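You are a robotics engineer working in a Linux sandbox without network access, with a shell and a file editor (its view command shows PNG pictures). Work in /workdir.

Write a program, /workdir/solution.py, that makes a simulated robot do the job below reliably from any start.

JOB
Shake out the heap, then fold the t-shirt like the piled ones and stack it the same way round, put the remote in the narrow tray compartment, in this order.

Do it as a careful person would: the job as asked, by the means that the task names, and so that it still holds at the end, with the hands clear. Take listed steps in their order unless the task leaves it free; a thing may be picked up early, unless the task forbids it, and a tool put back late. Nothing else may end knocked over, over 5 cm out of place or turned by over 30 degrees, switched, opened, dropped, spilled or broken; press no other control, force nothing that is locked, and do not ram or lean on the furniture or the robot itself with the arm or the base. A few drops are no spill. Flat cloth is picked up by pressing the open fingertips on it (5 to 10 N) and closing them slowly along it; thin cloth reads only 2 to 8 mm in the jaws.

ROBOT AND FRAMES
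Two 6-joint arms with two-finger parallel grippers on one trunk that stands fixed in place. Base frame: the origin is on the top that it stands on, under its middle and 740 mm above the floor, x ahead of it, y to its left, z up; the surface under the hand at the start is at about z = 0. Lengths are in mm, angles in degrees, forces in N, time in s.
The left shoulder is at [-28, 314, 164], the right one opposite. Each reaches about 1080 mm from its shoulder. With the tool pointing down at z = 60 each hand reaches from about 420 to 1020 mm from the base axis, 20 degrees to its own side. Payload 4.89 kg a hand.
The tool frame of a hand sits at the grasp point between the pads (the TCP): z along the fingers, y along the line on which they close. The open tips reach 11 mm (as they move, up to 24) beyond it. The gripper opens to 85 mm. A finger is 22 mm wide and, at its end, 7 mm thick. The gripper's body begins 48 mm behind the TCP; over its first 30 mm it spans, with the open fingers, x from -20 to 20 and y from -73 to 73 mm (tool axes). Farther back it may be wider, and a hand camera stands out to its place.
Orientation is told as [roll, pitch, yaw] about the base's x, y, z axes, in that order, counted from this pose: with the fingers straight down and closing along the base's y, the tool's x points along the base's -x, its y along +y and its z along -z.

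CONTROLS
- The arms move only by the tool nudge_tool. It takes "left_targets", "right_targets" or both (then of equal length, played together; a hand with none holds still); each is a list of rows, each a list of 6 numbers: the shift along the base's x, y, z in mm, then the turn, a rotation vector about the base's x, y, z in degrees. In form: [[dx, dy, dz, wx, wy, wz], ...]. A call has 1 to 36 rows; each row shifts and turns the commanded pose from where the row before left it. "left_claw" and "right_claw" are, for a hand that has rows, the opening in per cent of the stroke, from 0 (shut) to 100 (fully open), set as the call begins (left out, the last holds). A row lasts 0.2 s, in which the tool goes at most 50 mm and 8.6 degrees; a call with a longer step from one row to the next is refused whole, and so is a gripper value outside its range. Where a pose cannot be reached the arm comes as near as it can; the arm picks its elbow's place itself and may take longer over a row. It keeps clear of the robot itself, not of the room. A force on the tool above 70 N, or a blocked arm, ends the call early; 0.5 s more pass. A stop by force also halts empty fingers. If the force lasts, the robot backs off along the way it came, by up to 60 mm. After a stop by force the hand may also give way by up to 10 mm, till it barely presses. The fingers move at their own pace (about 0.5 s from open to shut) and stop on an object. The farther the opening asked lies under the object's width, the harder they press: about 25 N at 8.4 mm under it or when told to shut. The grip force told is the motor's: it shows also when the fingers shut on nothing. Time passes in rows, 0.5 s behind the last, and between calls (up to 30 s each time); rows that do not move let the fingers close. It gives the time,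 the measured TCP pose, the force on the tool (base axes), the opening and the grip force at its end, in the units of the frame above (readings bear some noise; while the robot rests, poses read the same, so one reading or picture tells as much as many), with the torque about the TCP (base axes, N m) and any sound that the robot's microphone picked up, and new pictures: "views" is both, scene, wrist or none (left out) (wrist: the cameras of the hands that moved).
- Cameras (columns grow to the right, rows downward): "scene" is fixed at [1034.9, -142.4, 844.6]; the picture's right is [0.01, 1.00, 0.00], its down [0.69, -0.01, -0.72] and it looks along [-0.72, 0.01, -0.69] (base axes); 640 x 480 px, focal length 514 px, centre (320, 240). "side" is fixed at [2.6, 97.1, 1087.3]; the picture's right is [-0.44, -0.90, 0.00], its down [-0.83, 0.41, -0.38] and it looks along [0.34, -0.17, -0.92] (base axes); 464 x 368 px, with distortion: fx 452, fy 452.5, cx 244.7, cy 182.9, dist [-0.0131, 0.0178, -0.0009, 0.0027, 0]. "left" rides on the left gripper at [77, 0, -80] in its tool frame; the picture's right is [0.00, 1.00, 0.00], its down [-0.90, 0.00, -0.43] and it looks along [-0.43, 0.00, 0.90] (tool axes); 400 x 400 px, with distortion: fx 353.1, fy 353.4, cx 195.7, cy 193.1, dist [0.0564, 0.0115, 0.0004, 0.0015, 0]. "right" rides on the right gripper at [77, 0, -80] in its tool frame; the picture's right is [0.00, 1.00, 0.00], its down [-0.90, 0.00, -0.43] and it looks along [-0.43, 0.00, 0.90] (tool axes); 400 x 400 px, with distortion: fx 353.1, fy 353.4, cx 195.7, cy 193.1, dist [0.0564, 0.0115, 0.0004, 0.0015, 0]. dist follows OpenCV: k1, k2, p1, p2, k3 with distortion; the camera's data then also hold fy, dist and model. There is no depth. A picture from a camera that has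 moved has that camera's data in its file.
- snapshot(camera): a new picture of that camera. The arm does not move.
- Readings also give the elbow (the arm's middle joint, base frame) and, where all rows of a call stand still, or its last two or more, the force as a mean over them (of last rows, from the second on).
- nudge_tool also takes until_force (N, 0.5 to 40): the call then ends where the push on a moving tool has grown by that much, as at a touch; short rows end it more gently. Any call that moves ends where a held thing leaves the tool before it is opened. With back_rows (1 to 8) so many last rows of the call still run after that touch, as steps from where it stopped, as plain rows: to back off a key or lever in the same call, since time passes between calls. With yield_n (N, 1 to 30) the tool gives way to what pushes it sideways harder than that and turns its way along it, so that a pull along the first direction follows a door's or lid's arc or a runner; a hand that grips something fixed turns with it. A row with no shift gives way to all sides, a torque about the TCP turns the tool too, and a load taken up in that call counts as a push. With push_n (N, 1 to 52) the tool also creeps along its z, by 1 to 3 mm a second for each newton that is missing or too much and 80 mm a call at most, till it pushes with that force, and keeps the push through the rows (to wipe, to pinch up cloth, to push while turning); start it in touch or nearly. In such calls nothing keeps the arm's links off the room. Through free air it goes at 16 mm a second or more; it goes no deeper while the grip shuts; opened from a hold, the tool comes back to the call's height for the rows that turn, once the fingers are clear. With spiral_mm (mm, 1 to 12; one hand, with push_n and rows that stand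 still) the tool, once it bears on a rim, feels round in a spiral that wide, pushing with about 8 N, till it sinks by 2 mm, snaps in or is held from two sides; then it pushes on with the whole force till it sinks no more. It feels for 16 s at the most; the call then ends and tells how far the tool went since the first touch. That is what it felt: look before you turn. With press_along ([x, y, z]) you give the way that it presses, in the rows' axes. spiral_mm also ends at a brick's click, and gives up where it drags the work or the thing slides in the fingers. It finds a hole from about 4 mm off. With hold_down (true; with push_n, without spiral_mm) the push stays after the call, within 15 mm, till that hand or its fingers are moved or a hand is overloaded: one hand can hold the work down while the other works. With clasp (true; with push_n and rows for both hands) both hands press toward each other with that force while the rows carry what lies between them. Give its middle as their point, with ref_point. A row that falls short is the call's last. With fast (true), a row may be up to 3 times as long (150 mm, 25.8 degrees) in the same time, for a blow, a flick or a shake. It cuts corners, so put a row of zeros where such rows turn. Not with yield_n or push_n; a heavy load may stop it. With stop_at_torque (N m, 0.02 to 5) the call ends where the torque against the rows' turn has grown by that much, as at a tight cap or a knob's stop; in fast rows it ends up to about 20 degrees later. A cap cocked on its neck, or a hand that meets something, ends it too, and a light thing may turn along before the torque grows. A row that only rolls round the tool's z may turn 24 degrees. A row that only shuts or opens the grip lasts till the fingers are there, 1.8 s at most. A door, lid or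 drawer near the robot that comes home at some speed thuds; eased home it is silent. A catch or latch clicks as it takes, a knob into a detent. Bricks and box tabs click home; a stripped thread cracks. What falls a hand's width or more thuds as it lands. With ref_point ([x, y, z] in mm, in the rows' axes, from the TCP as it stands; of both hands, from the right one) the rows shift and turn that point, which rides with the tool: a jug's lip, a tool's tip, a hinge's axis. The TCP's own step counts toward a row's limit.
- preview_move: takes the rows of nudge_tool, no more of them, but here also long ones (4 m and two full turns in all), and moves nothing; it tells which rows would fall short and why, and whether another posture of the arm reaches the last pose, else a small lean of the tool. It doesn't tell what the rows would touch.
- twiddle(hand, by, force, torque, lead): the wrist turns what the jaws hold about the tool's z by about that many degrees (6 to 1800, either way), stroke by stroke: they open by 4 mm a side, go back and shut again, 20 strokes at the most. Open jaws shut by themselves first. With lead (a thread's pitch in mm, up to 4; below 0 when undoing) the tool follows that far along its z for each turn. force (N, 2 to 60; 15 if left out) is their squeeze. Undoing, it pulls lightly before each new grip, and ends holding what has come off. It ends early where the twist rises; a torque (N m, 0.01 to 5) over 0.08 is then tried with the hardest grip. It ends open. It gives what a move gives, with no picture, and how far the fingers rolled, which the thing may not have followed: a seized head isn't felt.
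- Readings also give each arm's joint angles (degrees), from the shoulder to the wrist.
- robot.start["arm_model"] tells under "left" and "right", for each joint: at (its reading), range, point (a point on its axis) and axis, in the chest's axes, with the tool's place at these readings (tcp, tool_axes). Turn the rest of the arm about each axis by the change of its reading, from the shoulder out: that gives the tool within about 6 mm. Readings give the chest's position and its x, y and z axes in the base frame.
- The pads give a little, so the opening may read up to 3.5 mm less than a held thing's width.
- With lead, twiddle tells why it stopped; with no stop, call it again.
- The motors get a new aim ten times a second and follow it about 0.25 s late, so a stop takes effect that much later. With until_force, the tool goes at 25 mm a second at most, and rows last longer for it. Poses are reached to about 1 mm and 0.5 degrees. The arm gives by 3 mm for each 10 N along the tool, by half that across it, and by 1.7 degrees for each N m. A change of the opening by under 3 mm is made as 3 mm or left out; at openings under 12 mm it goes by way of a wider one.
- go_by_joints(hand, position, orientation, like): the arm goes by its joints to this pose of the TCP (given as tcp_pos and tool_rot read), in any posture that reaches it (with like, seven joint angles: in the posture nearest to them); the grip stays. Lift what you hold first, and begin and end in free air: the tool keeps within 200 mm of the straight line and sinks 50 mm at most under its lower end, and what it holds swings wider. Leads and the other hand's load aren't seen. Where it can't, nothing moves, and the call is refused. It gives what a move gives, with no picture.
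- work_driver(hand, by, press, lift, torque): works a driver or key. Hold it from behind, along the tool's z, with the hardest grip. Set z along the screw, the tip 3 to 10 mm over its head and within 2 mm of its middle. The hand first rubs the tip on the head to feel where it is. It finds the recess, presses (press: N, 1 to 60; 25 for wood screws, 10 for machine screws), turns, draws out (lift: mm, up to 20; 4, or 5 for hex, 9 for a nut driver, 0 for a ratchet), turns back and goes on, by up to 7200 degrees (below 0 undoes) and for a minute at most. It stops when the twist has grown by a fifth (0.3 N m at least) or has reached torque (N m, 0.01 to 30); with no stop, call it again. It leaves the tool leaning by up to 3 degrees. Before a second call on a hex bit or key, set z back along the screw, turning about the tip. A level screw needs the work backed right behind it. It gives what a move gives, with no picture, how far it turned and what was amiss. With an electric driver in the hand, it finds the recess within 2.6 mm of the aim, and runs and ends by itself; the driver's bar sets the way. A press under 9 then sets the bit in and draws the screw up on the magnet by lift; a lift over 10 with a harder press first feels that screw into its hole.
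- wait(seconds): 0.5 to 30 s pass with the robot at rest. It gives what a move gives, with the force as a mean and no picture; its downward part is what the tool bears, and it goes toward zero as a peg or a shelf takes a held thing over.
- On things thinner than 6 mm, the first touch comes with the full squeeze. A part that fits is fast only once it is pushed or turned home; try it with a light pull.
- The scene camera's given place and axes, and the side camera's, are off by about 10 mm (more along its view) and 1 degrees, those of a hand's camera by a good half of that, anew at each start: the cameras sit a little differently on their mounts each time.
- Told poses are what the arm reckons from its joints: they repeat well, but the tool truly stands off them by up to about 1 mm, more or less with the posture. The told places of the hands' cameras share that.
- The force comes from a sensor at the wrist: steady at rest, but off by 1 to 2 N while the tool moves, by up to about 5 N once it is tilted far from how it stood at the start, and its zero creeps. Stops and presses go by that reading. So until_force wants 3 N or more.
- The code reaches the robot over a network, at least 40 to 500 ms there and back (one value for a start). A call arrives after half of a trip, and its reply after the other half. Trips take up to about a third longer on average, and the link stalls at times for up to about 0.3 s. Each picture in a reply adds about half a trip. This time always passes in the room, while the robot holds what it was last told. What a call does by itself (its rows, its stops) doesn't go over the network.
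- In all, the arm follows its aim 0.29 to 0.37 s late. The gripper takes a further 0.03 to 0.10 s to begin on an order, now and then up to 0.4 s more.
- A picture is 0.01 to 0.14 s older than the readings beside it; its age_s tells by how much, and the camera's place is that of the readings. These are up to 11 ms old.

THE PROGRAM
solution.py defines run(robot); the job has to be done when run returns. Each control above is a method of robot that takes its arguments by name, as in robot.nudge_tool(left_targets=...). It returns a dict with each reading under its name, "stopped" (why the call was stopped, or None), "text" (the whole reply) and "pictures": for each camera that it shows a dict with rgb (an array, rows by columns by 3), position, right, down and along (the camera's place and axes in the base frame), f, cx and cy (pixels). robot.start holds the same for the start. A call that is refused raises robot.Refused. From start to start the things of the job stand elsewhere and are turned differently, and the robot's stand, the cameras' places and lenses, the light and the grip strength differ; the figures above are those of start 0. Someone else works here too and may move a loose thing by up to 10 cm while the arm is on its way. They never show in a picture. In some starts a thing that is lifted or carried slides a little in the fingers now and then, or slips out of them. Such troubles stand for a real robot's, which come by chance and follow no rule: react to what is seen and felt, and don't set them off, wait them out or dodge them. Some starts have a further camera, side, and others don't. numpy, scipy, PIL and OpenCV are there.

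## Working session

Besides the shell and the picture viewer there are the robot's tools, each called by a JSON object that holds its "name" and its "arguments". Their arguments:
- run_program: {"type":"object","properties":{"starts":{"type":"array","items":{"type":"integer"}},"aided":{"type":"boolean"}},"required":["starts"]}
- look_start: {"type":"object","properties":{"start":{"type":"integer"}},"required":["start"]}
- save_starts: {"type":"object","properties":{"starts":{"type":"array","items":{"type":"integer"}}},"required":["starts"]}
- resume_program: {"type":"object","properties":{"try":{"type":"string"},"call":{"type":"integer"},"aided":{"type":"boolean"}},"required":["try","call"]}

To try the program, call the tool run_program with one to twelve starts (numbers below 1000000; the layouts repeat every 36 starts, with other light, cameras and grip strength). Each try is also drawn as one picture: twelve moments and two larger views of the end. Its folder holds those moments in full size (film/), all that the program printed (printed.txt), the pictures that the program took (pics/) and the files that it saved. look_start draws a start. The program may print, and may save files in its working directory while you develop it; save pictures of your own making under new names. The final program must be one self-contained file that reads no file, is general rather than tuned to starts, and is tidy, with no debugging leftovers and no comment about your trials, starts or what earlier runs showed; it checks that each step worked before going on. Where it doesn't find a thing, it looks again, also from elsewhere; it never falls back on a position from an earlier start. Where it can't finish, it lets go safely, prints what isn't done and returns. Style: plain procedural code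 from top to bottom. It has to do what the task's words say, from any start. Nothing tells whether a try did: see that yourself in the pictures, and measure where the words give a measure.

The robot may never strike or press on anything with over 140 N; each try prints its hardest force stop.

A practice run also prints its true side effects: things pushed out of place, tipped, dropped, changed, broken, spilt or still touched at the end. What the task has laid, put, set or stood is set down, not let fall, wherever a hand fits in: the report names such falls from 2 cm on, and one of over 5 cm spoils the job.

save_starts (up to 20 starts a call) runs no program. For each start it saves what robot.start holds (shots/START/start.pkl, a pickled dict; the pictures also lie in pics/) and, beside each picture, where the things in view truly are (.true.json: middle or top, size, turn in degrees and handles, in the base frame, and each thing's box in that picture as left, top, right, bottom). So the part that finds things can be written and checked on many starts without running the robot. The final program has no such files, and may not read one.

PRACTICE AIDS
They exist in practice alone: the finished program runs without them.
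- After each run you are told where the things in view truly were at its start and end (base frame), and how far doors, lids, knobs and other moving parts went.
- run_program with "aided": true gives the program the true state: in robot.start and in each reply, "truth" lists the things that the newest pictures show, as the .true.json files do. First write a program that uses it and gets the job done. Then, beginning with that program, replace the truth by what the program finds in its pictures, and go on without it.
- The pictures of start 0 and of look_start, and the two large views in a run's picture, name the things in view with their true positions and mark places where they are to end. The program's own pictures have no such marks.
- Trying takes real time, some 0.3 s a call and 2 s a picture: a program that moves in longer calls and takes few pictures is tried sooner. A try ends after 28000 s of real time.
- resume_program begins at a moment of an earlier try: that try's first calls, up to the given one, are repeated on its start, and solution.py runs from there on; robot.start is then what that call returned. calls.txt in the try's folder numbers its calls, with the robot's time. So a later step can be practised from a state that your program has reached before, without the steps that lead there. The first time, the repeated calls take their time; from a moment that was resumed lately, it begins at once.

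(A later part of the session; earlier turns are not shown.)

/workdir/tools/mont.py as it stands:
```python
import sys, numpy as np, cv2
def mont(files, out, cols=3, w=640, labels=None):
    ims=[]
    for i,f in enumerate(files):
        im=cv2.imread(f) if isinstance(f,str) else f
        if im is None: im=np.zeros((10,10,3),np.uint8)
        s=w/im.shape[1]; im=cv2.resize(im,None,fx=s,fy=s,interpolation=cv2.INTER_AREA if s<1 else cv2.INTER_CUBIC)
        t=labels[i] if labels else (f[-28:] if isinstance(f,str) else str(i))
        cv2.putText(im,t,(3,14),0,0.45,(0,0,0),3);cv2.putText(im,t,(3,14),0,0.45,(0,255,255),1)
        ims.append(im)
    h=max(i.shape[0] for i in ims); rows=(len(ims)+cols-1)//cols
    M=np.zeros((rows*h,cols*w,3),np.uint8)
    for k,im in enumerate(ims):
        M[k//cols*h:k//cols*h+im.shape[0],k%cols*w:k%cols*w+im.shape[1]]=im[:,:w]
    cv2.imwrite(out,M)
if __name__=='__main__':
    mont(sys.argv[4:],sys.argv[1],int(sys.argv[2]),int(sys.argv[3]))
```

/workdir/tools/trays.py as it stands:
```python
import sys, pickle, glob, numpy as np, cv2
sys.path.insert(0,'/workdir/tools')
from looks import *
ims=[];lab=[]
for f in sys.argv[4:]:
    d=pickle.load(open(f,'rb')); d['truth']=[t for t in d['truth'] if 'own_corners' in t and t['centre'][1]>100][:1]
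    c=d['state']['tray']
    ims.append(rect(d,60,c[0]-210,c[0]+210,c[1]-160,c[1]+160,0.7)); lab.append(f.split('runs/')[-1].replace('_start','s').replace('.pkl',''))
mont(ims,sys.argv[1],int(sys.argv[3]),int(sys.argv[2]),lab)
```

{"name": "run_program", "arguments": {"starts": [12,13,14,15,16,17,18,19,20,21,22,23], "aided": true}}

```text
start 12: the program ran to its end; ended at 443 s after 178 calls; force stops 0; side effects: none; picture: runs/016_start12/film.png
truly, at the start (base frame, mm): teal t-shirt middle [355.0, -209.0, 32.0], its own corners (two of the hem, then the upper outer ends) [[345.0, -252.0, 1.0], [326.0, -203.0, 2.0], [343.0, -96.0, 1.0], [409.0, -247.0, 1.0]], the middle of its top edge [357.0, -174.0, 43.0], 19% lying open; remote middle [435.0, -480.0, 13.0], turned 79.0 degrees; narrow tray compartment top [456.0, 261.0, 4.0], turned 78.0 degrees; show tray middle [324.0, 288.0, 12.0], turned 78.0 degrees; folded t-shirt middle [291.0, 298.0, 35.0], turned 79.0 degrees
truly, at the end (base frame, mm): teal t-shirt middle [304.0, 297.0, 60.0], its own corners (two of the hem, then the upper outer ends) [[231.0, 259.0, 51.0], [249.0, 360.0, 58.0], [227.0, 337.0, 47.0], [222.0, 254.0, 62.0]], the middle of its top edge [193.0, 317.0, 49.0], 28% lying open; remote middle [459.0, 259.0, 17.0], turned 78.0 degrees; narrow tray compartment top [457.0, 261.0, 4.0], turned 78.0 degrees; folded t-shirt middle [292.0, 298.0, 35.0], turned 79.0 degrees; show tray middle [325.0, 288.0, 12.0], turned 78.0 degrees; folded t-shirt middle [284.0, 302.0, 14.0], turned 77.0 degrees
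Done.

start 13: the program ran to its end; ended at 438 s after 159 calls; force stops 0; side effects: none; picture: runs/016_start13/film.png
truly, at the start (base frame, mm): teal t-shirt middle [355.0, -209.0, 32.0], its own corners (two of the hem, then the upper outer ends) [[345.0, -252.0, 1.0], [326.0, -203.0, 2.0], [343.0, -96.0, 1.0], [409.0, -247.0, 1.0]], the middle of its top edge [357.0, -174.0, 43.0], 19% lying open; remote middle [508.0, -502.0, 13.0], turned 94.0 degrees; narrow tray compartment top [480.0, 231.0, 4.0], turned 97.0 degrees; folded t-shirt middle [312.0, 213.0, 35.0], turned 98.0 degrees; show tray middle [346.0, 215.0, 12.0], turned 97.0 degrees; folded t-shirt middle [302.0, 205.0, 14.0], turned 96.0 degrees
truly, at the end (base frame, mm): teal t-shirt middle [326.0, -116.0, 6.0], its own corners (two of the hem, then the upper outer ends) [[429.0, -355.0, 2.0], [200.0, -286.0, 6.0], [201.0, -72.0, 23.0], [572.0, -47.0, -13.0]], the middle of its top edge [359.0, -7.0, 31.0], 77% lying open; remote middle [508.0, -502.0, 13.0], turned 94.0 degrees; narrow tray compartment top [480.0, 231.0, 4.0], turned 97.0 degrees; folded t-shirt middle [312.0, 213.0, 35.0], turned 98.0 degrees; show tray middle [346.0, 215.0, 12.0], turned 97.0 degrees; folded t-shirt middle [302.0, 205.0, 14.0], turned 96.0 degrees
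Setback in folding and stacking the shirt: the shirt would not lie flat
Not done: folding and stacking the shirt, putting the remote in the tray

start 14: the program ran to its end; ended at 385 s after 145 calls; force stops 0; side effects: none; picture: runs/016_start14/film.png
truly, at the start (base frame, mm): teal t-shirt middle [351.0, -204.0, 32.0], its own corners (two of the hem, then the upper outer ends) [[436.0, -189.0, 2.0], [359.0, -209.0, 1.0], [303.0, -106.0, 1.0], [408.0, -278.0, 1.0]], the middle of its top edge [261.0, -177.0, 2.0], 20% lying open; remote middle [440.0, -481.0, 13.0], turned 119.0 degrees; narrow tray compartment top [490.0, 256.0, 4.0], turned 87.0 degrees; show tray middle [355.0, 263.0, 12.0], turned 87.0 degrees
truly, at the end (base frame, mm): teal t-shirt middle [327.0, 262.0, 58.0], its own corners (two of the hem, then the upper outer ends) [[255.0, 196.0, 57.0], [259.0, 342.0, 51.0], [243.0, 330.0, 49.0], [292.0, 266.0, 57.0]], the middle of its top edge [204.0, 239.0, 45.0], 31% lying open; remote middle [490.0, 256.0, 17.0], turned 88.0 degrees; narrow tray compartment top [490.0, 256.0, 4.0], turned 87.0 degrees; folded t-shirt middle [321.0, 267.0, 35.0], turned 88.0 degrees; show tray middle [355.0, 263.0, 12.0], turned 87.0 degrees; folded t-shirt middle [313.0, 267.0, 14.0], turned 86.0 degrees
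Done.

start 15: the program ran to its end; ended at 302 s after 121 calls; force stops 0; side effects: none; picture: runs/016_start15/film.png
truly, at the start (base frame, mm): teal t-shirt middle [355.0, -209.0, 32.0], its own corners (two of the hem, then the upper outer ends) [[345.0, -252.0, 1.0], [326.0, -203.0, 2.0], [343.0, -96.0, 1.0], [409.0, -247.0, 1.0]], the middle of its top edge [357.0, -174.0, 43.0], 19% lying open; remote middle [483.0, -488.0, 13.0], turned 122.0 degrees; narrow tray compartment top [471.0, 242.0, 4.0], turned 99.0 degrees
truly, at the end (base frame, mm): teal t-shirt middle [360.0, -135.0, 3.0], its own corners (two of the hem, then the upper outer ends) [[477.0, -367.0, 2.0], [202.0, -337.0, 5.0], [224.0, 10.0, 22.0], [566.0, -56.0, -51.0]], the middle of its top edge [375.0, 57.0, 2.0], 90% lying open; remote middle [483.0, -488.0, 13.0], turned 122.0 degrees; narrow tray compartment top [471.0, 242.0, 4.0], turned 99.0 degrees; folded t-shirt middle [304.0, 218.0, 35.0], turned 100.0 degrees; show tray middle [338.0, 221.0, 12.0], turned 99.0 degrees; folded t-shirt middle [295.0, 209.0, 14.0], turned 98.0 degrees
Setback in folding and stacking the shirt: a move fell short: out of reach
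Setback in folding and stacking the shirt: a move fell short: out of reach
Setback in folding and stacking the shirt: a move fell short: out of reach
Setback in folding and stacking the shirt: a move fell short: out of reach
Setback in folding and stacking the shirt: the shirt would not lie flat
Not done: folding and stacking the shirt, putting the remote in the tray

start 16: the program ran to its end; ended at 362 s after 142 calls; force stops 0; side effects: none; picture: runs/016_start16/film.png
truly, at the start (base frame, mm): teal t-shirt middle [351.0, -204.0, 32.0], its own corners (two of the hem, then the upper outer ends) [[436.0, -189.0, 2.0], [359.0, -209.0, 1.0], [303.0, -106.0, 1.0], [408.0, -278.0, 1.0]], the middle of its top edge [261.0, -177.0, 2.0], 20% lying open; remote middle [449.0, -501.0, 13.0], turned 95.0 degrees; narrow tray compartment top [469.0, 220.0, 4.0], turned 79.0 degrees; folded t-shirt middle [304.0, 255.0, 35.0], turned 80.0 degrees; shop rag middle [717.0, -972.0, 221.0], its own corners [[606.0, -858.0, 221.0], [601.0, -1076.0, 221.0], [821.0, -1082.0, 221.0], [826.0, -864.0, 221.0]], 100% lying open; show tray middle [337.0, 245.0, 12.0], turned 79.0 degrees; folded t-shirt middle [296.0, 260.0, 14.0], turned 78.0 degrees
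truly, at the end (base frame, mm): teal t-shirt middle [310.0, 252.0, 60.0], its own corners (two of the hem, then the upper outer ends) [[235.0, 228.0, 51.0], [259.0, 308.0, 55.0], [239.0, 297.0, 47.0], [276.0, 283.0, 58.0]], the middle of its top edge [187.0, 264.0, 42.0], 29% lying open; remote middle [470.0, 220.0, 17.0], turned 80.0 degrees; narrow tray compartment top [469.0, 220.0, 4.0], turned 79.0 degrees; folded t-shirt middle [304.0, 254.0, 35.0], turned 80.0 degrees; show tray middle [337.0, 245.0, 12.0], turned 79.0 degrees; folded t-shirt middle [296.0, 260.0, 14.0], turned 78.0 degrees
Done.

start 17: the program ran to its end; ended at 335 s after 143 calls; force stops 0; side effects: none; picture: runs/016_start17/film.png
truly, at the start (base frame, mm): teal t-shirt middle [351.0, -204.0, 32.0], its own corners (two of the hem, then the upper outer ends) [[436.0, -189.0, 2.0], [359.0, -209.0, 1.0], [303.0, -106.0, 1.0], [408.0, -278.0, 1.0]], the middle of its top edge [261.0, -177.0, 2.0], 20% lying open; remote middle [429.0, -492.0, 13.0], turned 114.0 degrees; narrow tray compartment top [462.0, 254.0, 4.0], turned 99.0 degrees; folded t-shirt middle [295.0, 229.0, 35.0], turned 100.0 degrees; show tray middle [329.0, 231.0, 12.0], turned 99.0 degrees; folded t-shirt middle [286.0, 219.0, 14.0], turned 99.0 degrees
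truly, at the end (base frame, mm): teal t-shirt middle [315.0, 231.0, 60.0], its own corners (two of the hem, then the upper outer ends) [[248.0, 153.0, 50.0], [230.0, 317.0, 60.0], [245.0, 237.0, 55.0], [288.0, 257.0, 50.0]], the middle of its top edge [194.0, 200.0, 47.0], 29% lying open; remote middle [463.0, 254.0, 17.0], turned 100.0 degrees; narrow tray compartment top [462.0, 254.0, 4.0], turned 99.0 degrees; folded t-shirt middle [295.0, 229.0, 35.0], turned 100.0 degrees; show tray middle [329.0, 231.0, 12.0], turned 99.0 degrees; folded t-shirt middle [286.0, 219.0, 14.0], turned 99.0 degrees
Done.

start 18: the program ran to its end; ended at 627 s after 256 calls; force stops 0; side effects: none; picture: runs/016_start18/film.png
truly, at the start (base frame, mm): teal t-shirt middle [355.0, -209.0, 32.0], its own corners (two of the hem, then the upper outer ends) [[345.0, -252.0, 1.0], [326.0, -203.0, 2.0], [343.0, -96.0, 1.0], [409.0, -247.0, 1.0]], the middle of its top edge [357.0, -174.0, 43.0], 19% lying open; remote middle [454.0, -499.0, 13.0], turned 106.0 degrees; narrow tray compartment top [458.0, 183.0, 4.0], turned 77.0 degrees; shop rag middle [717.0, -972.0, 221.0], its own corners [[606.0, -858.0, 221.0], [601.0, -1076.0, 221.0], [821.0, -1082.0, 221.0], [826.0, -864.0, 221.0]], 100% lying open; folded t-shirt middle [294.0, 225.0, 35.0], turned 77.0 degrees; show tray middle [326.0, 214.0, 12.0], turned 77.0 degrees; folded t-shirt middle [286.0, 229.0, 14.0], turned 76.0 degrees
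truly, at the end (base frame, mm): teal t-shirt middle [299.0, 217.0, 61.0], its own corners (two of the hem, then the upper outer ends) [[247.0, 163.0, 52.0], [260.0, 272.0, 47.0], [233.0, 234.0, 48.0], [268.0, 218.0, 55.0]], the middle of its top edge [168.0, 235.0, 32.0], 31% lying open; remote middle [459.0, 183.0, 17.0], turned 77.0 degrees; narrow tray compartment top [458.0, 183.0, 4.0], turned 77.0 degrees; folded t-shirt middle [294.0, 225.0, 35.0], turned 77.0 degrees; show tray middle [326.0, 214.0, 12.0], turned 77.0 degrees; folded t-shirt middle [287.0, 229.0, 14.0], turned 76.0 degrees
Setback in putting the remote in the tray: a move fell short: stopped in row 14 (right hand): the held thing left the tool; the commanded pose is now the measured one
Setback in putting the remote in the tray: the remote slipped out of the hand
Setback in putting the remote in the tray: the arms have no room for a move
Setback in putting the remote in the tray: the arms have no room for a move
Setback in putting the remote in the tray: the arms have no room for a move
Setback in putting the remote in the tray: the arms have no room for a move
Setback in putting the remote in the tray: the arms have no room for a move
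Setback in putting the remote in the tray: the arms have no room for a move
Setback in putting the remote in the tray: the arms have no room for a move
Setback in putting the remote in the tray: the arms have no room for a move
Setback in putting the remote in the tray: the arms have no room for a move
Setback in putting the remote in the tray: the arms have no room for a move
Not done: putting the remote in the tray

start 19: the program ran to its end; ended at 381 s after 132 calls; force stops 0; side effects: none; picture: runs/016_start19/film.png
truly, at the start (base frame, mm): teal t-shirt middle [349.0, -181.0, 32.0], its own corners (two of the hem, then the upper outer ends) [[359.0, -138.0, 1.0], [378.0, -187.0, 2.0], [361.0, -294.0, 1.0], [295.0, -143.0, 1.0]], the middle of its top edge [347.0, -216.0, 43.0], 19% lying open; remote middle [463.0, -543.0, 13.0], turned 114.0 degrees; narrow tray compartment top [458.0, 211.0, 4.0], turned 83.0 degrees; shop rag middle [717.0, -972.0, 221.0], its own corners [[606.0, -858.0, 221.0], [601.0, -1076.0, 221.0], [821.0, -1082.0, 221.0], [826.0, -864.0, 221.0]], 100% lying open; show tray middle [324.0, 227.0, 12.0], turned 83.0 degrees; folded t-shirt middle [291.0, 234.0, 35.0], turned 84.0 degrees
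truly, at the end (base frame, mm): teal t-shirt middle [369.0, -157.0, 1.0], its own corners (two of the hem, then the upper outer ends) [[449.0, -414.0, 2.0], [205.0, -327.0, 13.0], [188.0, 24.0, 12.0], [563.0, -138.0, -69.0]], the middle of its top edge [431.0, 29.0, 2.0], 92% lying open; remote middle [463.0, -543.0, 13.0], turned 114.0 degrees; narrow tray compartment top [458.0, 211.0, 4.0], turned 83.0 degrees; folded t-shirt middle [291.0, 234.0, 35.0], turned 84.0 degrees; show tray middle [324.0, 227.0, 12.0], turned 83.0 degrees; folded t-shirt middle [283.0, 238.0, 14.0], turned 82.0 degrees
Setback in folding and stacking the shirt: a move fell short: stopped in row 22 (left hand): the arm was blocked (arm near the other arm); the commanded pose is now the measured one
Setback in folding and stacking the shirt: a move fell short: out of reach
Setback in folding and stacking the shirt: a move fell short: stopped in row 22 (left hand): the arm was blocked (arm near the other arm); the commanded pose is now the measured one
Setback in folding and stacking the shirt: the shirt would not lie flat
Not done: folding and stacking the shirt, putting the remote in the tray

start 20: the program ran to its end; ended at 350 s after 145 calls; force stops 0; side effects: none; picture: runs/016_start20/film.png
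truly, at the start (base frame, mm): teal t-shirt middle [351.0, -204.0, 32.0], its own corners (two of the hem, then the upper outer ends) [[436.0, -189.0, 2.0], [359.0, -209.0, 1.0], [303.0, -106.0, 1.0], [408.0, -278.0, 1.0]], the middle of its top edge [261.0, -177.0, 2.0], 20% lying open; remote middle [408.0, -540.0, 13.0], turned 99.0 degrees; narrow tray compartment top [483.0, 226.0, 4.0], turned 85.0 degrees
truly, at the end (base frame, mm): teal t-shirt middle [332.0, 241.0, 59.0], its own corners (two of the hem, then the upper outer ends) [[246.0, 170.0, 48.0], [247.0, 290.0, 58.0], [294.0, 213.0, 65.0], [279.0, 275.0, 57.0]], the middle of its top edge [223.0, 256.0, 48.0], 28% lying open; remote middle [485.0, 228.0, 17.0], turned 85.0 degrees; narrow tray compartment top [484.0, 226.0, 4.0], turned 85.0 degrees; folded t-shirt middle [316.0, 244.0, 35.0], turned 85.0 degrees; show tray middle [349.0, 239.0, 12.0], turned 85.0 degrees; folded t-shirt middle [308.0, 247.0, 14.0], turned 84.0 degrees
Done.

start 21: the program ran to its end; ended at 505 s after 253 calls; force stops 0; side effects: remote was let fall 2 cm into its place; picture: runs/016_start21/film.png
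truly, at the start (base frame, mm): teal t-shirt middle [351.0, -204.0, 32.0], its own corners (two of the hem, then the upper outer ends) [[436.0, -189.0, 2.0], [359.0, -208.0, 1.0], [303.0, -106.0, 1.0], [408.0, -278.0, 1.0]], the middle of its top edge [261.0, -177.0, 2.0], 20% lying open; remote middle [495.0, -462.0, 13.0], turned 73.0 degrees; narrow tray compartment top [496.0, 242.0, 4.0], turned 90.0 degrees; show tray middle [361.0, 243.0, 12.0], turned 90.0 degrees; folded t-shirt middle [327.0, 246.0, 35.0], turned 90.0 degrees; folded t-shirt middle [319.0, 244.0, 14.0], turned 89.0 degrees
truly, at the end (base frame, mm): teal t-shirt middle [344.0, 255.0, 60.0], its own corners (two of the hem, then the upper outer ends) [[274.0, 184.0, 47.0], [270.0, 324.0, 50.0], [266.0, 357.0, 47.0], [324.0, 273.0, 50.0]], the middle of its top edge [223.0, 229.0, 47.0], 31% lying open; remote middle [510.0, 0.0, 13.0], turned 99.0 degrees; narrow tray compartment top [496.0, 242.0, 4.0], turned 90.0 degrees; folded t-shirt middle [327.0, 245.0, 35.0], turned 91.0 degrees; show tray middle [361.0, 243.0, 12.0], turned 90.0 degrees; folded t-shirt middle [319.0, 244.0, 14.0], turned 89.0 degrees
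Setback in putting the remote in the tray: a move fell short: stopped in row 18 (right hand): the held thing left the tool; the commanded pose is now the measured one
Setback in putting the remote in the tray: a move fell short: stopped in row 6 (right hand): the held thing left the tool; the commanded pose is now the measured one
Setback in putting the remote in the tray: the arms have no room for a move
Setback in putting the remote in the tray: the arms have no room for a move
Setback in putting the remote in the tray: the arms have no room for a move
Setback in putting the remote in the tray: the arms have no room for a move
Setback in putting the remote in the tray: the arms have no room for a move
Setback in putting the remote in the tray: the arms have no room for a move
Setback in putting the remote in the tray: the arms have no room for a move
Setback in putting the remote in the tray: the arms have no room for a move
Setback in putting the remote in the tray: the arms have no room for a move
Setback in putting the remote in the tray: the arms have no room for a move
Not done: putting the remote in the tray

start 22: the program ran to its end; ended at 317 s after 217 calls; force stops 0; side effects: none; picture: runs/016_start22/film.png
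truly, at the start (base frame, mm): teal t-shirt middle [355.0, -209.0, 32.0], its own corners (two of the hem, then the upper outer ends) [[345.0, -252.0, 1.0], [326.0, -203.0, 2.0], [343.0, -96.0, 1.0], [409.0, -247.0, 1.0]], the middle of its top edge [357.0, -174.0, 43.0], 19% lying open; remote middle [476.0, -480.0, 13.0], turned 75.0 degrees; narrow tray compartment top [477.0, 232.0, 4.0], turned 92.0 degrees; folded t-shirt middle [307.0, 230.0, 35.0], turned 92.0 degrees; folded t-shirt middle [298.0, 227.0, 14.0], turned 91.0 degrees; show tray middle [342.0, 229.0, 12.0], turned 92.0 degrees
truly, at the end (base frame, mm): teal t-shirt middle [355.0, -209.0, 32.0], its own corners (two of the hem, then the upper outer ends) [[345.0, -252.0, 1.0], [326.0, -203.0, 2.0], [343.0, -96.0, 1.0], [409.0, -247.0, 1.0]], the middle of its top edge [357.0, -174.0, 43.0], 19% lying open; remote middle [476.0, -480.0, 13.0], turned 75.0 degrees; narrow tray compartment top [477.0, 232.0, 4.0], turned 92.0 degrees; folded t-shirt middle [307.0, 230.0, 35.0], turned 92.0 degrees; show tray middle [342.0, 229.0, 12.0], turned 92.0 degrees; folded t-shirt middle [298.0, 227.0, 14.0], turned 91.0 degrees
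Setback in finding the things: the pile is nowhere to be seen
Setback in finding the things: the pile is nowhere to be seen
Setback in finding the things: the pile is nowhere to be seen
Setback in finding the things: the pile is nowhere to be seen
Setback in finding the things: the pile is nowhere to be seen
Setback in finding the things: the pile is nowhere to be seen
Setback in finding the things: the pile is nowhere to be seen
Setback in finding the things: the pile is nowhere to be seen
Setback in finding the things: the pile is nowhere to be seen
Setback in finding the things: the pile is nowhere to be seen
Setback in finding the things: the pile is nowhere to be seen
Setback in finding the things: the pile is nowhere to be seen
Not done: finding the things, folding and stacking the shirt, putting the remote in the tray

start 23: the program ran to its end; ended at 427 s after 176 calls; force stops 0; side effects: none; picture: runs/016_start23/film.png
truly, at the start (base frame, mm): teal t-shirt middle [355.0, -209.0, 32.0], its own corners (two of the hem, then the upper outer ends) [[345.0, -252.0, 1.0], [326.0, -203.0, 2.0], [343.0, -96.0, 1.0], [409.0, -247.0, 1.0]], the middle of its top edge [357.0, -174.0, 43.0], 19% lying open; remote middle [426.0, -475.0, 13.0], turned 57.0 degrees; narrow tray compartment top [457.0, 220.0, 4.0], turned 73.0 degrees; show tray middle [328.0, 260.0, 12.0], turned 73.0 degrees
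truly, at the end (base frame, mm): teal t-shirt middle [331.0, -120.0, 5.0], its own corners (two of the hem, then the upper outer ends) [[423.0, -369.0, 9.0], [200.0, -297.0, 9.0], [194.0, -46.0, 33.0], [579.0, -63.0, -18.0]], the middle of its top edge [359.0, 67.0, 2.0], 84% lying open; remote middle [430.0, -570.0, 13.0], turned 90.0 degrees; narrow tray compartment top [457.0, 220.0, 4.0], turned 73.0 degrees; folded t-shirt middle [296.0, 272.0, 35.0], turned 74.0 degrees; show tray middle [328.0, 260.0, 12.0], turned 73.0 degrees; folded t-shirt middle [289.0, 274.0, 14.0], turned 72.0 degrees
Setback in folding and stacking the shirt: the shirt would not lie flat
Not done: folding and stacking the shirt, putting the remote in the tray
```

```bash
cd /workdir && python3 tools/looks.py viz/a.png 200 10 runs/016_start{12,13,14,15,16,17} && python3 tools/looks.py viz/b.png 200 10 runs/016_start{18,19,20,21,23} && for s in 12 13 14 15 16 17 18 19 20 21 23; do echo "== $s"; grep -E "HOLD|SEAMS|CREASES|BUNDLE|Setback|pinch False" runs/016_start$s/log.txt | sed -e 's/hem (array(//' | cut -c1-170 | head -20; done
```

```text
== 12
      [ 436., -208., -140.]), 0.57) HOLD None
      [ 376., -124., -176.]), 0.83) HOLD ('ends', [343, 31], [233, -333])
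      [ 384.,  -40., -144.]), 0.78) HOLD ('corners', [290, 66], [458, -189])
      [ 472., -164., -176.]), 1.0) HOLD ('hem and sleeve', [447, -27], [175, 59])
      [332.,  16., -76.]), 1.0) HOLD ('hem', [482, 39], [199, -26])
      SEAMS [ 1.664e+02 -1.807e+02  1.000e-01] misfit 5.5 hem [[1, 147], [-2, -137]] sleeves [216, 196] neck [[404, -4]]
      CREASES [ 167.  -160.7   -1.6] [[88, 92]] end -19 neck [[402, -2]]
      CREASES [ 159.9 -174.7   -0.9] [[87, 90], [86, 90]] end -7 neck [[405, -5]]
      BUNDLE [ 156.9 -181.4    0.4] size [234, 183] [[92, 94], [84, 85]] neck [[406, -2]]
== 13
      [ 436., -212., -140.]), 0.57) HOLD None
      [ 248., -108.,  -16.]), 0.81) HOLD ('ends', [344, 31], [266, -328])
      [ 344.,  -32., -132.]), 0.87) HOLD ('corners', [229, 36], [432, -156])
      [ 456., -136., -176.]), 0.98) HOLD ('corners', [429, 1], [453, -281])
      [ 176., -184.,    4.]), 0.98) HOLD ('hem and sleeve', [186, -47], [470, 1])
      [ 176., -212.,    0.]), 0.95) HOLD ('hem', [173, -65], [180, -357])
      [ 172., -172.,    0.]), 0.83) HOLD ('corners', [526, -145], [164, -27])
      [ 452., -128., -160.]), 0.8) HOLD ('corners', [385, -2], [478, -287])
      [ 504., -172.,  168.]), 1.0) HOLD ('sleeve and hem', [292, 24], [519, -34])
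Setback in folding and stacking the shirt: the shirt would not lie flat
== 14
      [ 344., -116., -124.]), 0.57) HOLD None
      [ 396., -124., -164.]), 0.83) HOLD ('ends', [339, 23], [280, -369])
      [ 520., -132., -176.]), 1.0) HOLD ('hem and sleeve', [498, 13], [221, 57])
      [328.,   4., -76.]), 1.0) HOLD ('hem', [480, 24], [194, -35])
      SEAMS [ 166.4 -176.1    0.9] misfit 7.2 hem [[4, 150], [-7, -134]] sleeves [195, 235] neck [[402, 1]]
      CREASES [ 164.1 -156.9   -0.5] [[86, 90]] end -19 neck [[405, 0]]
      CREASES [ 159.  -180.1    3.3] [[95, 96], [78, 79]] end -13 neck [[409, 4]]
      BUNDLE [ 147.3 -164.7    0.7] size [230, 186] [[100, 92], [87, 79]] neck [[408, 2]]
== 15
      [ 436., -208., -140.]), 0.57) HOLD None
      [248., -84., -32.]), 0.81) HOLD ('ends', [372, 24], [250, -331])
      [ 408.,  -60., -140.]), 0.81) HOLD ('corners', [484, -212], [241, -409])
      [ 328., -368.,   88.]), 0.89) HOLD ('hem', [191, -348], [465, -353])
      SEAMS [ 167.3 -186.     2.9] misfit 7.2 hem [[16, 148], [5, -134]] sleeves [174, 192] neck [[410, -15]]
      [ 160., -180.,    0.]), 1.0) HOLD ('sleeve and hem', [517, -7], [176, -37])
      [ 332., -356.,   84.]), 1.0) HOLD ('hem', [190, -324], [481, -358])
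Setback in folding and stacking the shirt: a move fell short: out of reach
      [ 332., -356.,   84.]), 1.0) HOLD ('hem', [190, -325], [481, -358])
Setback in folding and stacking the shirt: a move fell short: out of reach
      [ 332., -356.,   84.]), 1.0) HOLD ('hem', [190, -325], [481, -358])
Setback in folding and stacking the shirt: a move fell short: out of reach
      [ 332., -356.,   84.]), 1.0) HOLD ('hem', [190, -325], [481, -358])
Setback in folding and stacking the shirt: a move fell short: out of reach
Setback in folding and stacking the shirt: the shirt would not lie flat
== 16
      [ 344., -116., -124.]), 0.58) HOLD None
      [ 400., -124., -164.]), 0.82) HOLD ('ends', [339, 21], [231, -368])
      [ 512., -124., -176.]), 1.0) HOLD ('hem and sleeve', [485, 27], [230, 48])
      [344., -20., -80.]), 1.0) HOLD ('hem', [495, -11], [198, -51])
      SEAMS [ 166.1 -178.5    2. ] misfit 9.1 hem [[4, 152], [-5, -143]] sleeves [198, 237] neck [[402, 4]]
      CREASES [ 1.646e+02 -1.526e+02  1.000e-01] [[83, 87]] end -14 neck [[403, 2]]
      CREASES [ 158.  -178.2    2. ] [[89, 91], [81, 83]] end -9 neck [[409, 5]]
      BUNDLE [ 149.9 -173.2    2.3] size [235, 180] [[89, 85], [88, 85]] neck [[408, 2]]
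== 17
      [ 344., -116., -124.]), 0.58) HOLD None
      [ 236., -136.,  -12.]), 0.81) HOLD ('ends', [372, 24], [347, -359])
      [ 484., -120., -180.]), 1.0) HOLD ('hem and sleeve', [462, 35], [202, 47])
      [340., -28., -84.]), 0.99) HOLD ('hem', [482, -33], [202, -61])
      SEAMS [ 167.7 -172.6   -0.7] misfit 4.5 hem [[2, 140], [-4, -142]] sleeves [205, 238] neck [[401, 3]]
      CREASES [ 166.7 -149.4   -2.2] [[85, 89]] end -14 neck [[403, -2]]
      CREASES [ 160.3 -171.2   -0. ] [[92, 91], [74, 74]] end -14 neck [[407, 2]]
      BUNDLE [ 160.3 -161.1   -1. ] size [228, 177] [[93, 85], [83, 76]] neck [[406, 0]]
== 18
      [ 436., -212., -140.]), 0.57) HOLD None
      [ 228., -140.,  -24.]), 0.79) HOLD ('ends', [345, 26], [256, -340])
      [ 380.,  -72., -136.]), 0.85) HOLD ('corners', [461, -232], [217, -422])
      [ 320., -388.,   84.]), 1.0) HOLD ('hem', [183, -360], [461, -384])
      SEAMS [ 165.4 -198.4    1.8] misfit 6.4 hem [[10, 141], [6, -143]] sleeves [199, 215] neck [[409, -11]]
      CREASES [ 163.5 -196.1    2.7] [[98, 102]] end -8 neck [[412, -9]]
      CREASES [ 158.4 -205.1    2.7] [[100, 108], [82, 90]] end -3 neck [[414, -2]]
      BUNDLE [ 157.6 -207.1    3.8] size [220, 200] [[99, 103], [92, 96]] neck [[414, -3]]
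Setback in putting the remote in the tray: a move fell short: stopped in row 14 (right hand): the held thing left the tool; the commanded pose is now the measured one
Setback in putting the remote in the tray: the remote slipped out of the hand
Setback in putting the remote in the tray: the arms have no room for a move
Setback in putting the remote in the tray: the arms have no room for a move
Setback in putting the remote in the tray: the arms have no room for a move
Setback in putting the remote in the tray: the arms have no room for a move
Setback in putting the remote in the tray: the arms have no room for a move
Setback in putting the remote in the tray: the arms have no room for a move
Setback in putting the remote in the tray: the arms have no room for a move
Setback in putting the remote in the tray: the arms have no room for a move
Setback in putting the remote in the tray: the arms have no room for a move
Setback in putting the remote in the tray: the arms have no room for a move
== 19
      [ 260., -184.,   40.]), 0.58) HOLD None
      [ 196., -208.,  -24.]), 0.82) HOLD ('ends', [324, 15], [296, -425])
      [ 416., -144., -160.]), 0.8) HOLD ('corners', [338, -18], [441, -301])
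      [ 500., -168.,  168.]), 1.0) HOLD ('sleeve and hem', [291, 33], [518, -29])
      [ 296., -308.,   76.]), 0.93) HOLD ('hem', [181, -274], [432, -328])
      SEAMS [ 162.4 -175.1    4.7] misfit 12.6 hem [[24, 125], [3, -135]] sleeves [179, 220] neck [[412, -6]]
      [ 172., -172.,    0.]), 0.96) HOLD ('sleeve and hem', [506, 19], [176, -48])
      [ 308., -368.,   72.]), 0.99) HOLD ('hem', [187, -321], [444, -403])
Setback in folding and stacking the shirt: a move fell short: stopped in row 22 (left hand): the arm was blocked (arm near the other arm); the commanded pose is now the m
      [ 308., -368.,   72.]), 0.99) HOLD ('hem', [186, -320], [444, -403])
Setback in folding and stacking the shirt: a move fell short: out of reach
      [ 308., -368.,   72.]), 0.99) HOLD ('hem', [187, -321], [445, -402])
Setback in folding and stacking the shirt: a move fell short: stopped in row 22 (left hand): the arm was blocked (arm near the other arm); the commanded pose is now the m
Setback in folding and stacking the shirt: the shirt would not lie flat
== 20
      [ 344., -116., -124.]), 0.58) HOLD None
      [ 408., -124., -164.]), 0.83) HOLD ('ends', [343, 21], [254, -368])
      [ 508., -116., -176.]), 1.0) HOLD ('hem and sleeve', [488, 25], [217, 34])
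      [344., -24., -84.]), 1.0) HOLD ('hem', [490, -17], [195, -56])
      SEAMS [ 166.6 -183.8    0.8] misfit 7.2 hem [[4, 150], [-2, -139]] sleeves [237, 243] neck [[401, 4]]
      CREASES [ 164.4 -157.7   -1.5] [[78, 82]] end -18 neck [[403, 2]]
      CREASES [ 1.611e+02 -1.739e+02  1.000e-01] [[80, 84], [92, 97]] end -17 neck [[404, 1]]
      BUNDLE [ 152.3 -184.3    3.1] size [222, 186] [[81, 81], [102, 102]] neck [[405, -2]]
== 21
      [ 344., -116., -124.]), 0.57) HOLD None
      [ 396., -136., -168.]), 0.85) HOLD ('ends', [342, 17], [267, -368])
      [ 500., -116., -180.]), 0.99) HOLD ('hem and sleeve', [488, 29], [214, 39])
      [344., -32., -84.]), 1.0) HOLD ('hem', [493, -22], [202, -54])
      SEAMS [ 164.3 -180.2    2.2] misfit 10.1 hem [[11, 150], [-6, -136]] sleeves [188, 242] neck [[405, 2]]
      CREASES [ 162.9 -165.9    1.5] [[87, 91]] end -15 neck [[405, 1]]
      CREASES [ 159.1 -184.1    3.9] [[91, 98], [84, 91]] end -10 neck [[408, 3]]
      BUNDLE [ 151.2 -172.8    1.9] size [226, 190] [[94, 92], [92, 91]] neck [[408, 1]]
Setback in putting the remote in the tray: a move fell short: stopped in row 18 (right hand): the held thing left the tool; the commanded pose is now the measured one
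Setback in putting the remote in the tray: a move fell short: stopped in row 6 (right hand): the held thing left the tool; the commanded pose is now the measured one
Setback in putting the remote in the tray: the arms have no room for a move
Setback in putting the remote in the tray: the arms have no room for a move
Setback in putting the remote in the tray: the arms have no room for a move
Setback in putting the remote in the tray: the arms have no room for a move
Setback in putting the remote in the tray: the arms have no room for a move
Setback in putting the remote in the tray: the arms have no room for a move
Setback in putting the remote in the tray: the arms have no room for a move
Setback in putting the remote in the tray: the arms have no room for a move
Setback in putting the remote in the tray: the arms have no room for a move
Setback in putting the remote in the tray: the arms have no room for a move
== 23
      [ 436., -208., -140.]), 0.57) HOLD None
      [ 224., -128.,  -24.]), 0.8) HOLD ('ends', [346, 31], [243, -323])
      [ 352.,  -24., -124.]), 0.78) HOLD ('corners', [208, 38], [446, -173])
      [ 460., -164.,  176.]), 1.0) HOLD ('corners', [458, -26], [432, -303])
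      [ 176., -176.,    0.]), 0.98) HOLD ('hem and sleeve', [182, -36], [466, 28])
      [ 172., -196.,    0.]), 0.92) HOLD ('hem', [173, -51], [177, -345])
      [ 460., -300.,  120.]), 0.8) HOLD ('corners', [526, -136], [173, -30])
      [ 452., -144., -164.]), 0.8) HOLD ('corners', [387, -17], [468, -301])
      [ 516., -148.,  172.]), 0.98) HOLD ('sleeve and hem', [295, 47], [523, -9])
Setback in folding and stacking the shirt: the shirt would not lie flat
```

View /workdir/viz/a.png

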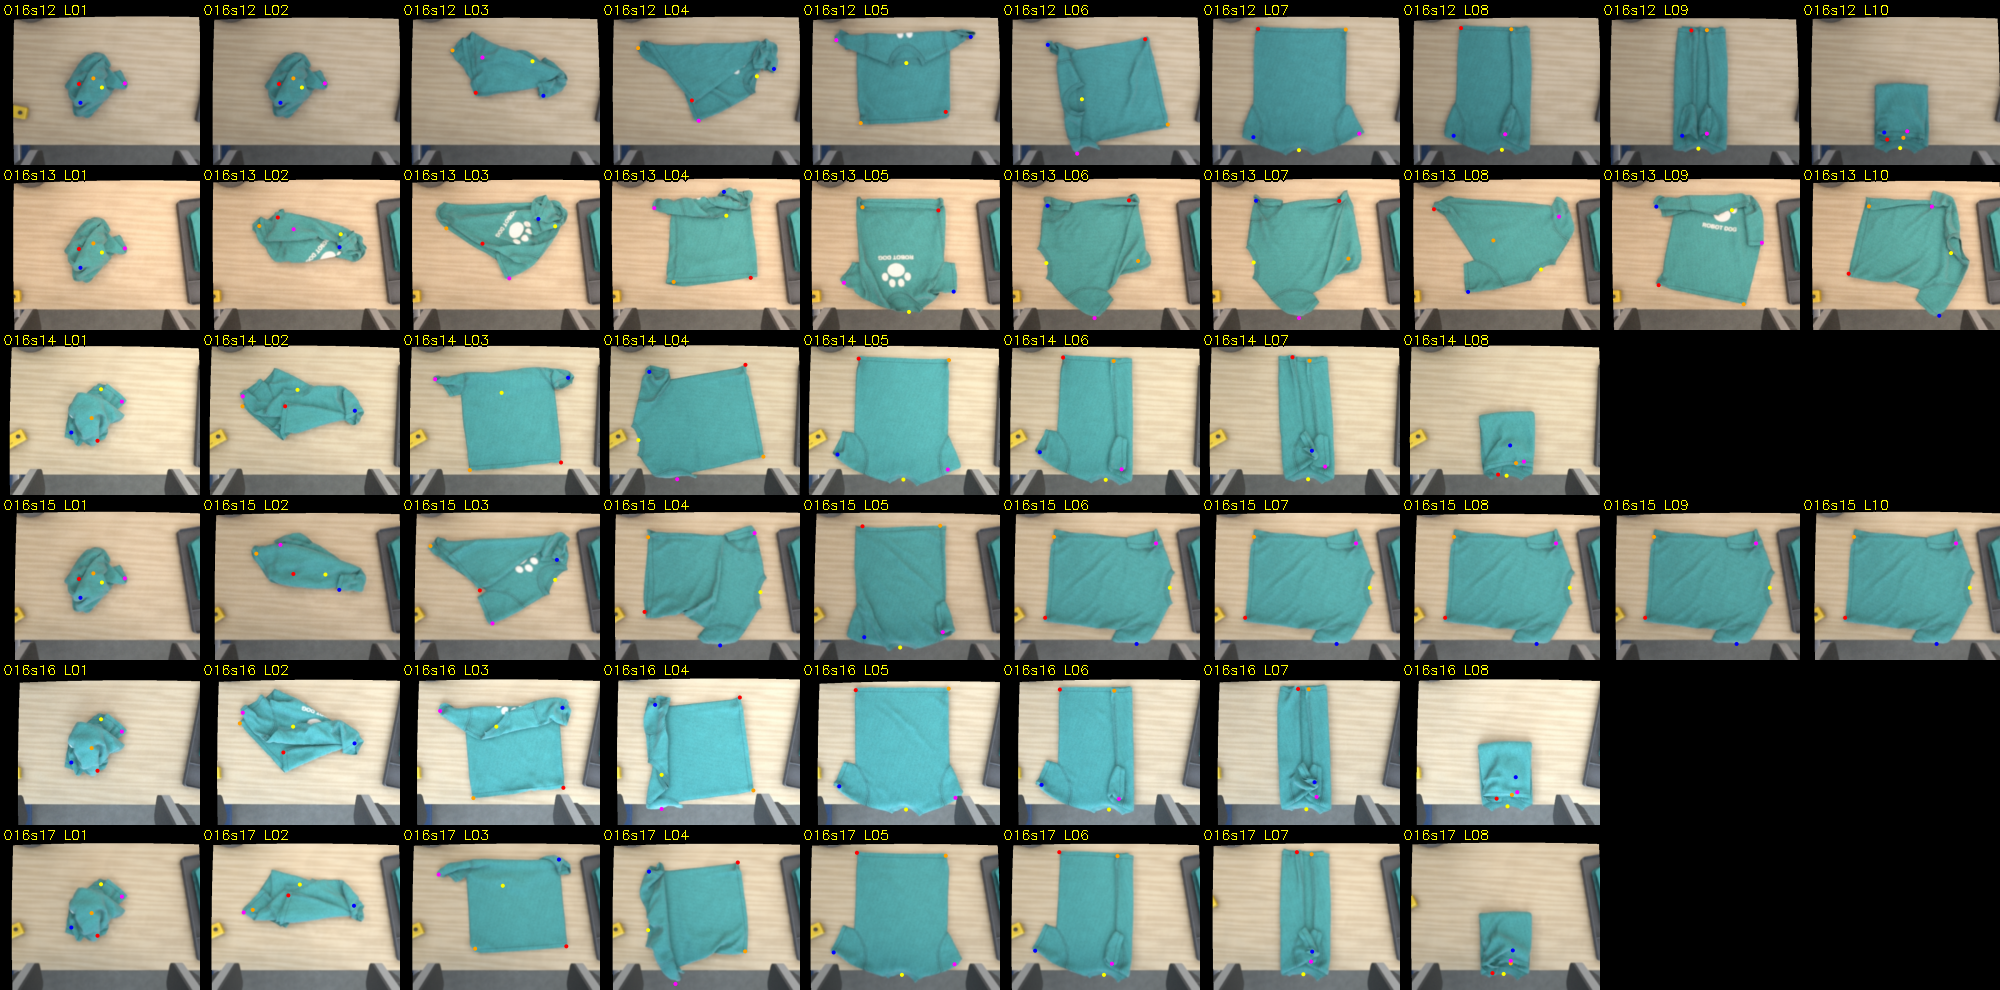

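View /workdir/viz/b.png

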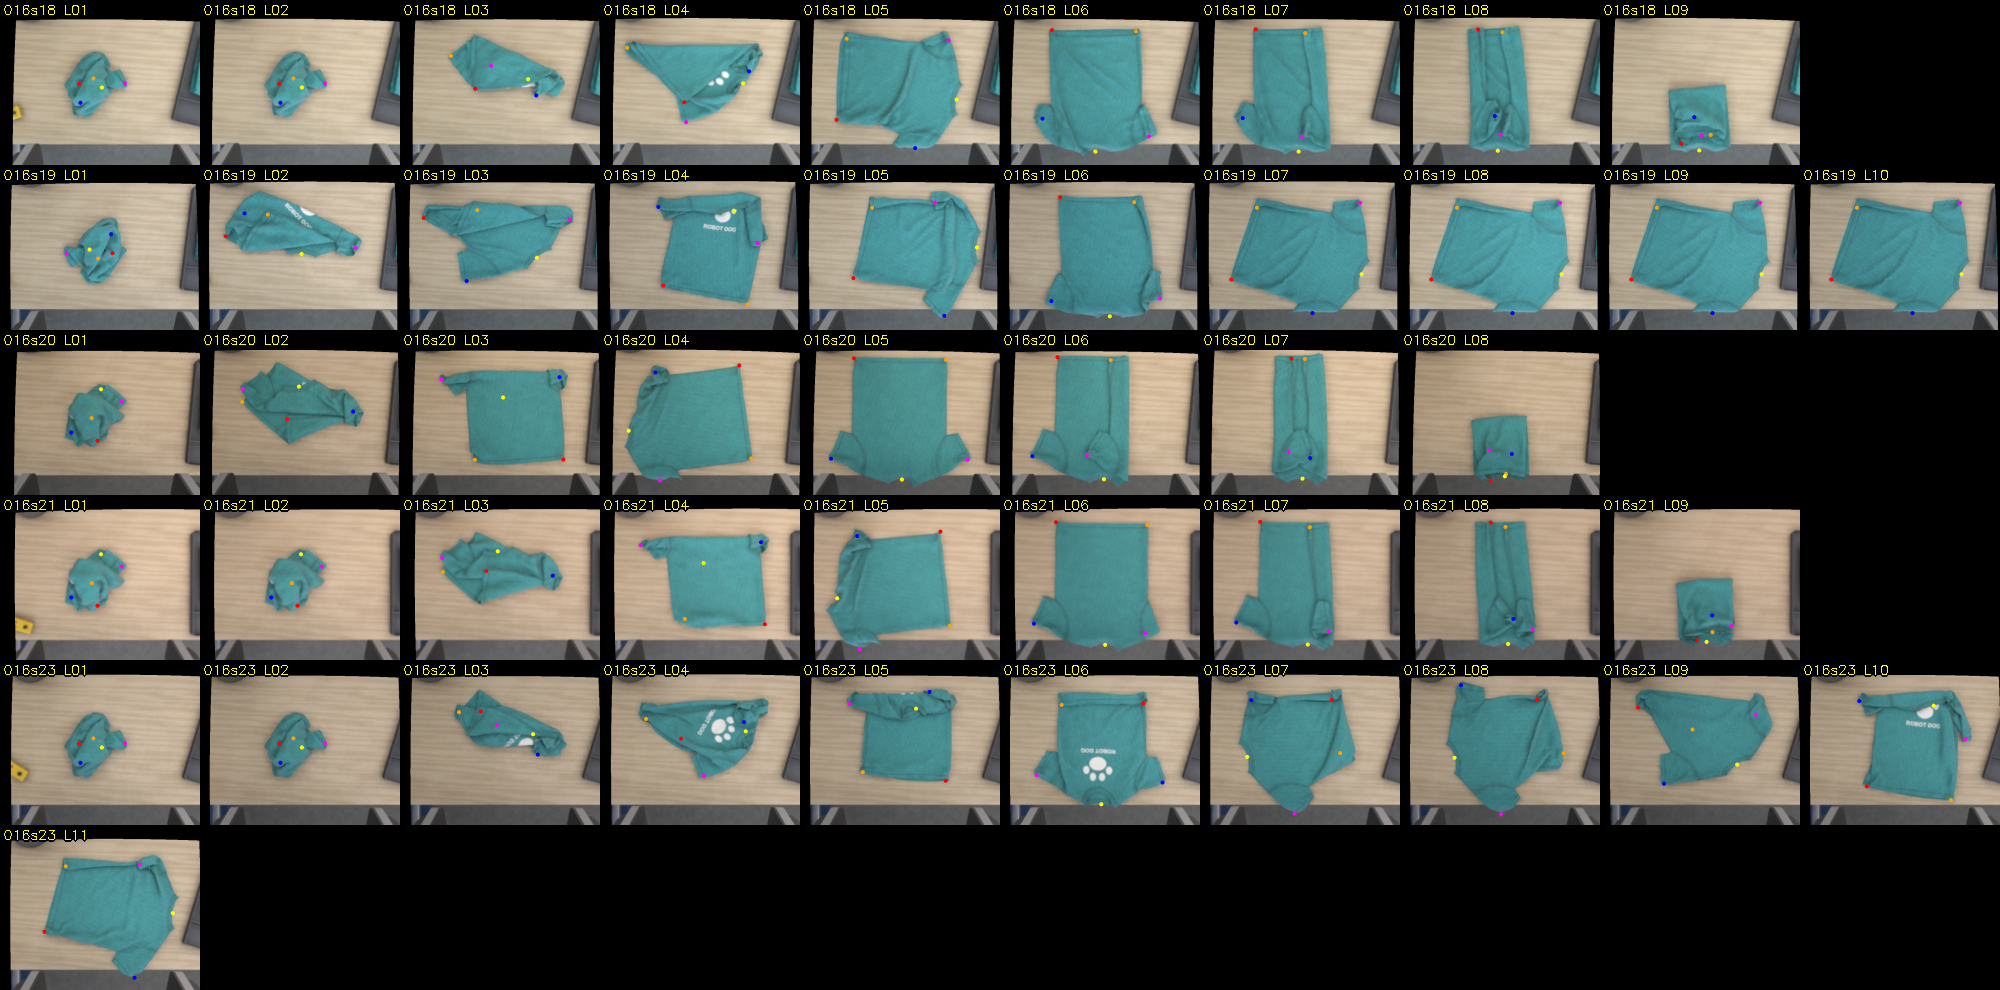

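```bash
cd /workdir && python3 tools/trays.py viz/a.png 400 4 runs/016_start12/tray02.pkl runs/016_start{12,14,16,17,18,20,21}/tray03.pkl && for s in 12 14 16 17 18 20 21; do echo "== $s"; grep -A1 -E "TRAY" runs/016_start$s/log.txt | sed -n '4,8p' | grep -v '^--' | cut -c1-260; grep -A1 "LOOK" runs/016_start$s/log.txt | tail -1 | cut -c1-200; done
```

```text
== 12
   TRAY c=150 pile [292.4 297.4 -10.1] [227. 187.] print [333. 289.] tray [324.3 288.6 -11.6] comp [456.6 261.4 -11.6]
      true [('narrow', [456.0, 261.0, 4.0], 78.0)] []
   TRAY c=162 pile [289.  307.5  -9. ] [249. 213.] print [304. 290.] tray [324.5 288.6 -12. ] comp [456.5 260.6 -12. ]
      true [('narrow', [456.0, 261.0, 4.0], 78.0)] [([303.0, 297.0, 60.0], [[410.0, 356.0, 75.0], [210.0, 418.0, 50.0], [184.0, 229.0, 56.0], [385.0, 197.0, 74.0]], [192.0, 317.0, 49.0])]
      own [[534, -224, 16], [528, -169, 12], [506, -156, 14], [510, -234, 13]] neck [563, -180, -4] open 0.28 top 41.0
== 14
   TRAY c=117 pile [321.5 266.2  -1.2] [225. 184.] print [362. 263.] tray [353.4 261.5  -2.7] comp [488.3 255.   -2.7]
      true [('narrow', [490.0, 256.0, 4.0], 87.0)] []
   TRAY c=129 pile [312. 264.   0.] [248. 228.] print [331. 240.] tray [354.1 261.9  -2.5] comp [489.  256.   -2.5]
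      true [('narrow', [490.0, 256.0, 4.0], 87.0)] [([327.0, 262.0, 58.0], [[422.0, 177.0, 68.0], [414.0, 356.0, 56.0], [202.0, 334.0, 51.0], [226.0, 155.0, 36.0]], [204.0, 239.0, 45.0])]
      own [[551, -187, 6], [512, -126, 16], [507, -99, 12], [452, -146, 28]] neck [555, -158, 2] open 0.27 top 44.0
== 16
   TRAY c=114 pile [304.  254.   -9.5] [227. 187.] print [345. 246.] tray [335.1 245.8 -11. ] comp [467.6 220.1 -11. ]
      true [('narrow', [469.0, 220.0, 4.0], 79.0)] []
   TRAY c=126 pile [293.8 249.1  -9.3] [246. 207.] print [308. 236.] tray [335.7 245.2 -10.8] comp [468.3 219.9 -10.8]
      true [('narrow', [469.0, 220.0, 4.0], 79.0)] [([310.0, 252.0, 60.0], [[417.0, 319.0, 58.0], [201.0, 351.0, 48.0], [184.0, 177.0, 40.0], [387.0, 153.0, 61.0]], [187.0, 264.0, 42.0])]
      own [[531, -192, 8], [518, -140, 12], [509, -122, 13], [458, -127, 20]] neck [557, -155, 2] open 0.27 top 39.0
== 17
   TRAY c=115 pile [297.  229.6  10.6] [226. 186.] print [337. 235.] tray [329.  232.5   9.6] comp [462.1 255.1   9.6]
      true [('narrow', [462.0, 254.0, 4.0], 99.0)] []
   TRAY c=127 pile [294.3 237.3  11.3] [257. 214.] print [316. 213.] tray [327.9 232.8   9.3] comp [461.1 254.6   9.3]
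      true [('narrow', [462.0, 254.0, 4.0], 99.0)] [([315.0, 231.0, 60.0], [[418.0, 167.0, 69.0], [386.0, 328.0, 77.0], [184.0, 285.0, 51.0], [212.0, 123.0, 47.0]], [194.0, 200.0, 47.0])]
      own [[563, -206, 4], [530, -144, 11], [521, -144, 12], [486, -137, 35]] neck [566, -168, -6] open 0.25 top 58.0
== 18
   TRAY c=131 pile [293.7 222.9 -12.1] [228. 187.] print [334. 214.] tray [325.4 213.  -13.6] comp [456.6 181.3 -13.6]
      true [('narrow', [458.0, 183.0, 4.0], 77.0)] []
   TRAY c=143 pile [280.5 220.9 -12. ] [253. 218.] print [290. 222.] tray [324.9 213.4 -13. ] comp [456.4 183.  -13. ]
      true [('narrow', [458.0, 183.0, 4.0], 77.0)] [([299.0, 217.0, 61.0], [[409.0, 295.0, 63.0], [199.0, 328.0, 35.0], [165.0, 142.0, 36.0], [372.0, 110.0, 77.0]], [168.0, 235.0, 32.0])]
      own [[549, -244, 24], [518, -144, 32], [521, -176, 14], [458, -200, 14]] neck [571, -183, -22] open 0.3 top 54.0
== 20
   TRAY c=117 pile [317.6 244.3  -4.4] [224. 185.] print [358. 241.] tray [349.3 239.8  -5.4] comp [483.7 227.1  -5.4]
      true [('narrow', [483.0, 226.0, 4.0], 85.0)] []
   TRAY c=129 pile [320.9 239.7  -5.1] [235. 218.] print [345. 237.] tray [349.1 240.2  -5.1] comp [483.5 228.3  -5.1]
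      true [('narrow', [484.0, 226.0, 4.0], 85.0)] [([332.0, 241.0, 59.0], [[430.0, 326.0, 67.0], [233.0, 342.0, 69.0], [230.0, 152.0, 61.0], [419.0, 146.0, 62.0]], [223.0, 256.0, 48.0])]
      own [[571, -212, 8], [549, -160, 8], [469, -216, 14], [481, -140, 15]] neck [557, -164, 2] open 0.27 top 52.0
== 21
   TRAY c=134 pile [328.8 245.9   1.1] [224. 185.] print [370. 244.] tray [360.9 242.6  -0.4] comp [ 4.959e+02  2.417e+02 -4.000e-01]
      true [('narrow', [496.0, 242.0, 4.0], 90.0)] []
   TRAY c=146 pile [325. 255.   0.] [258. 226.] print [349. 235.] tray [361.  243.   -0.5] comp [496.  241.8  -0.5]
      true [('narrow', [496.0, 242.0, 4.0], 90.0)] [([344.0, 255.0, 60.0], [[438.0, 157.0, 64.0], [431.0, 335.0, 86.0], [222.0, 334.0, 54.0], [236.0, 153.0, 52.0]], [223.0, 229.0, 47.0])]
      own [[554, -190, 14], [526, -138, 16], [505, -74, 19], [469, -139, 19]] neck [559, -158, 2] open 0.28 top 43.0
```

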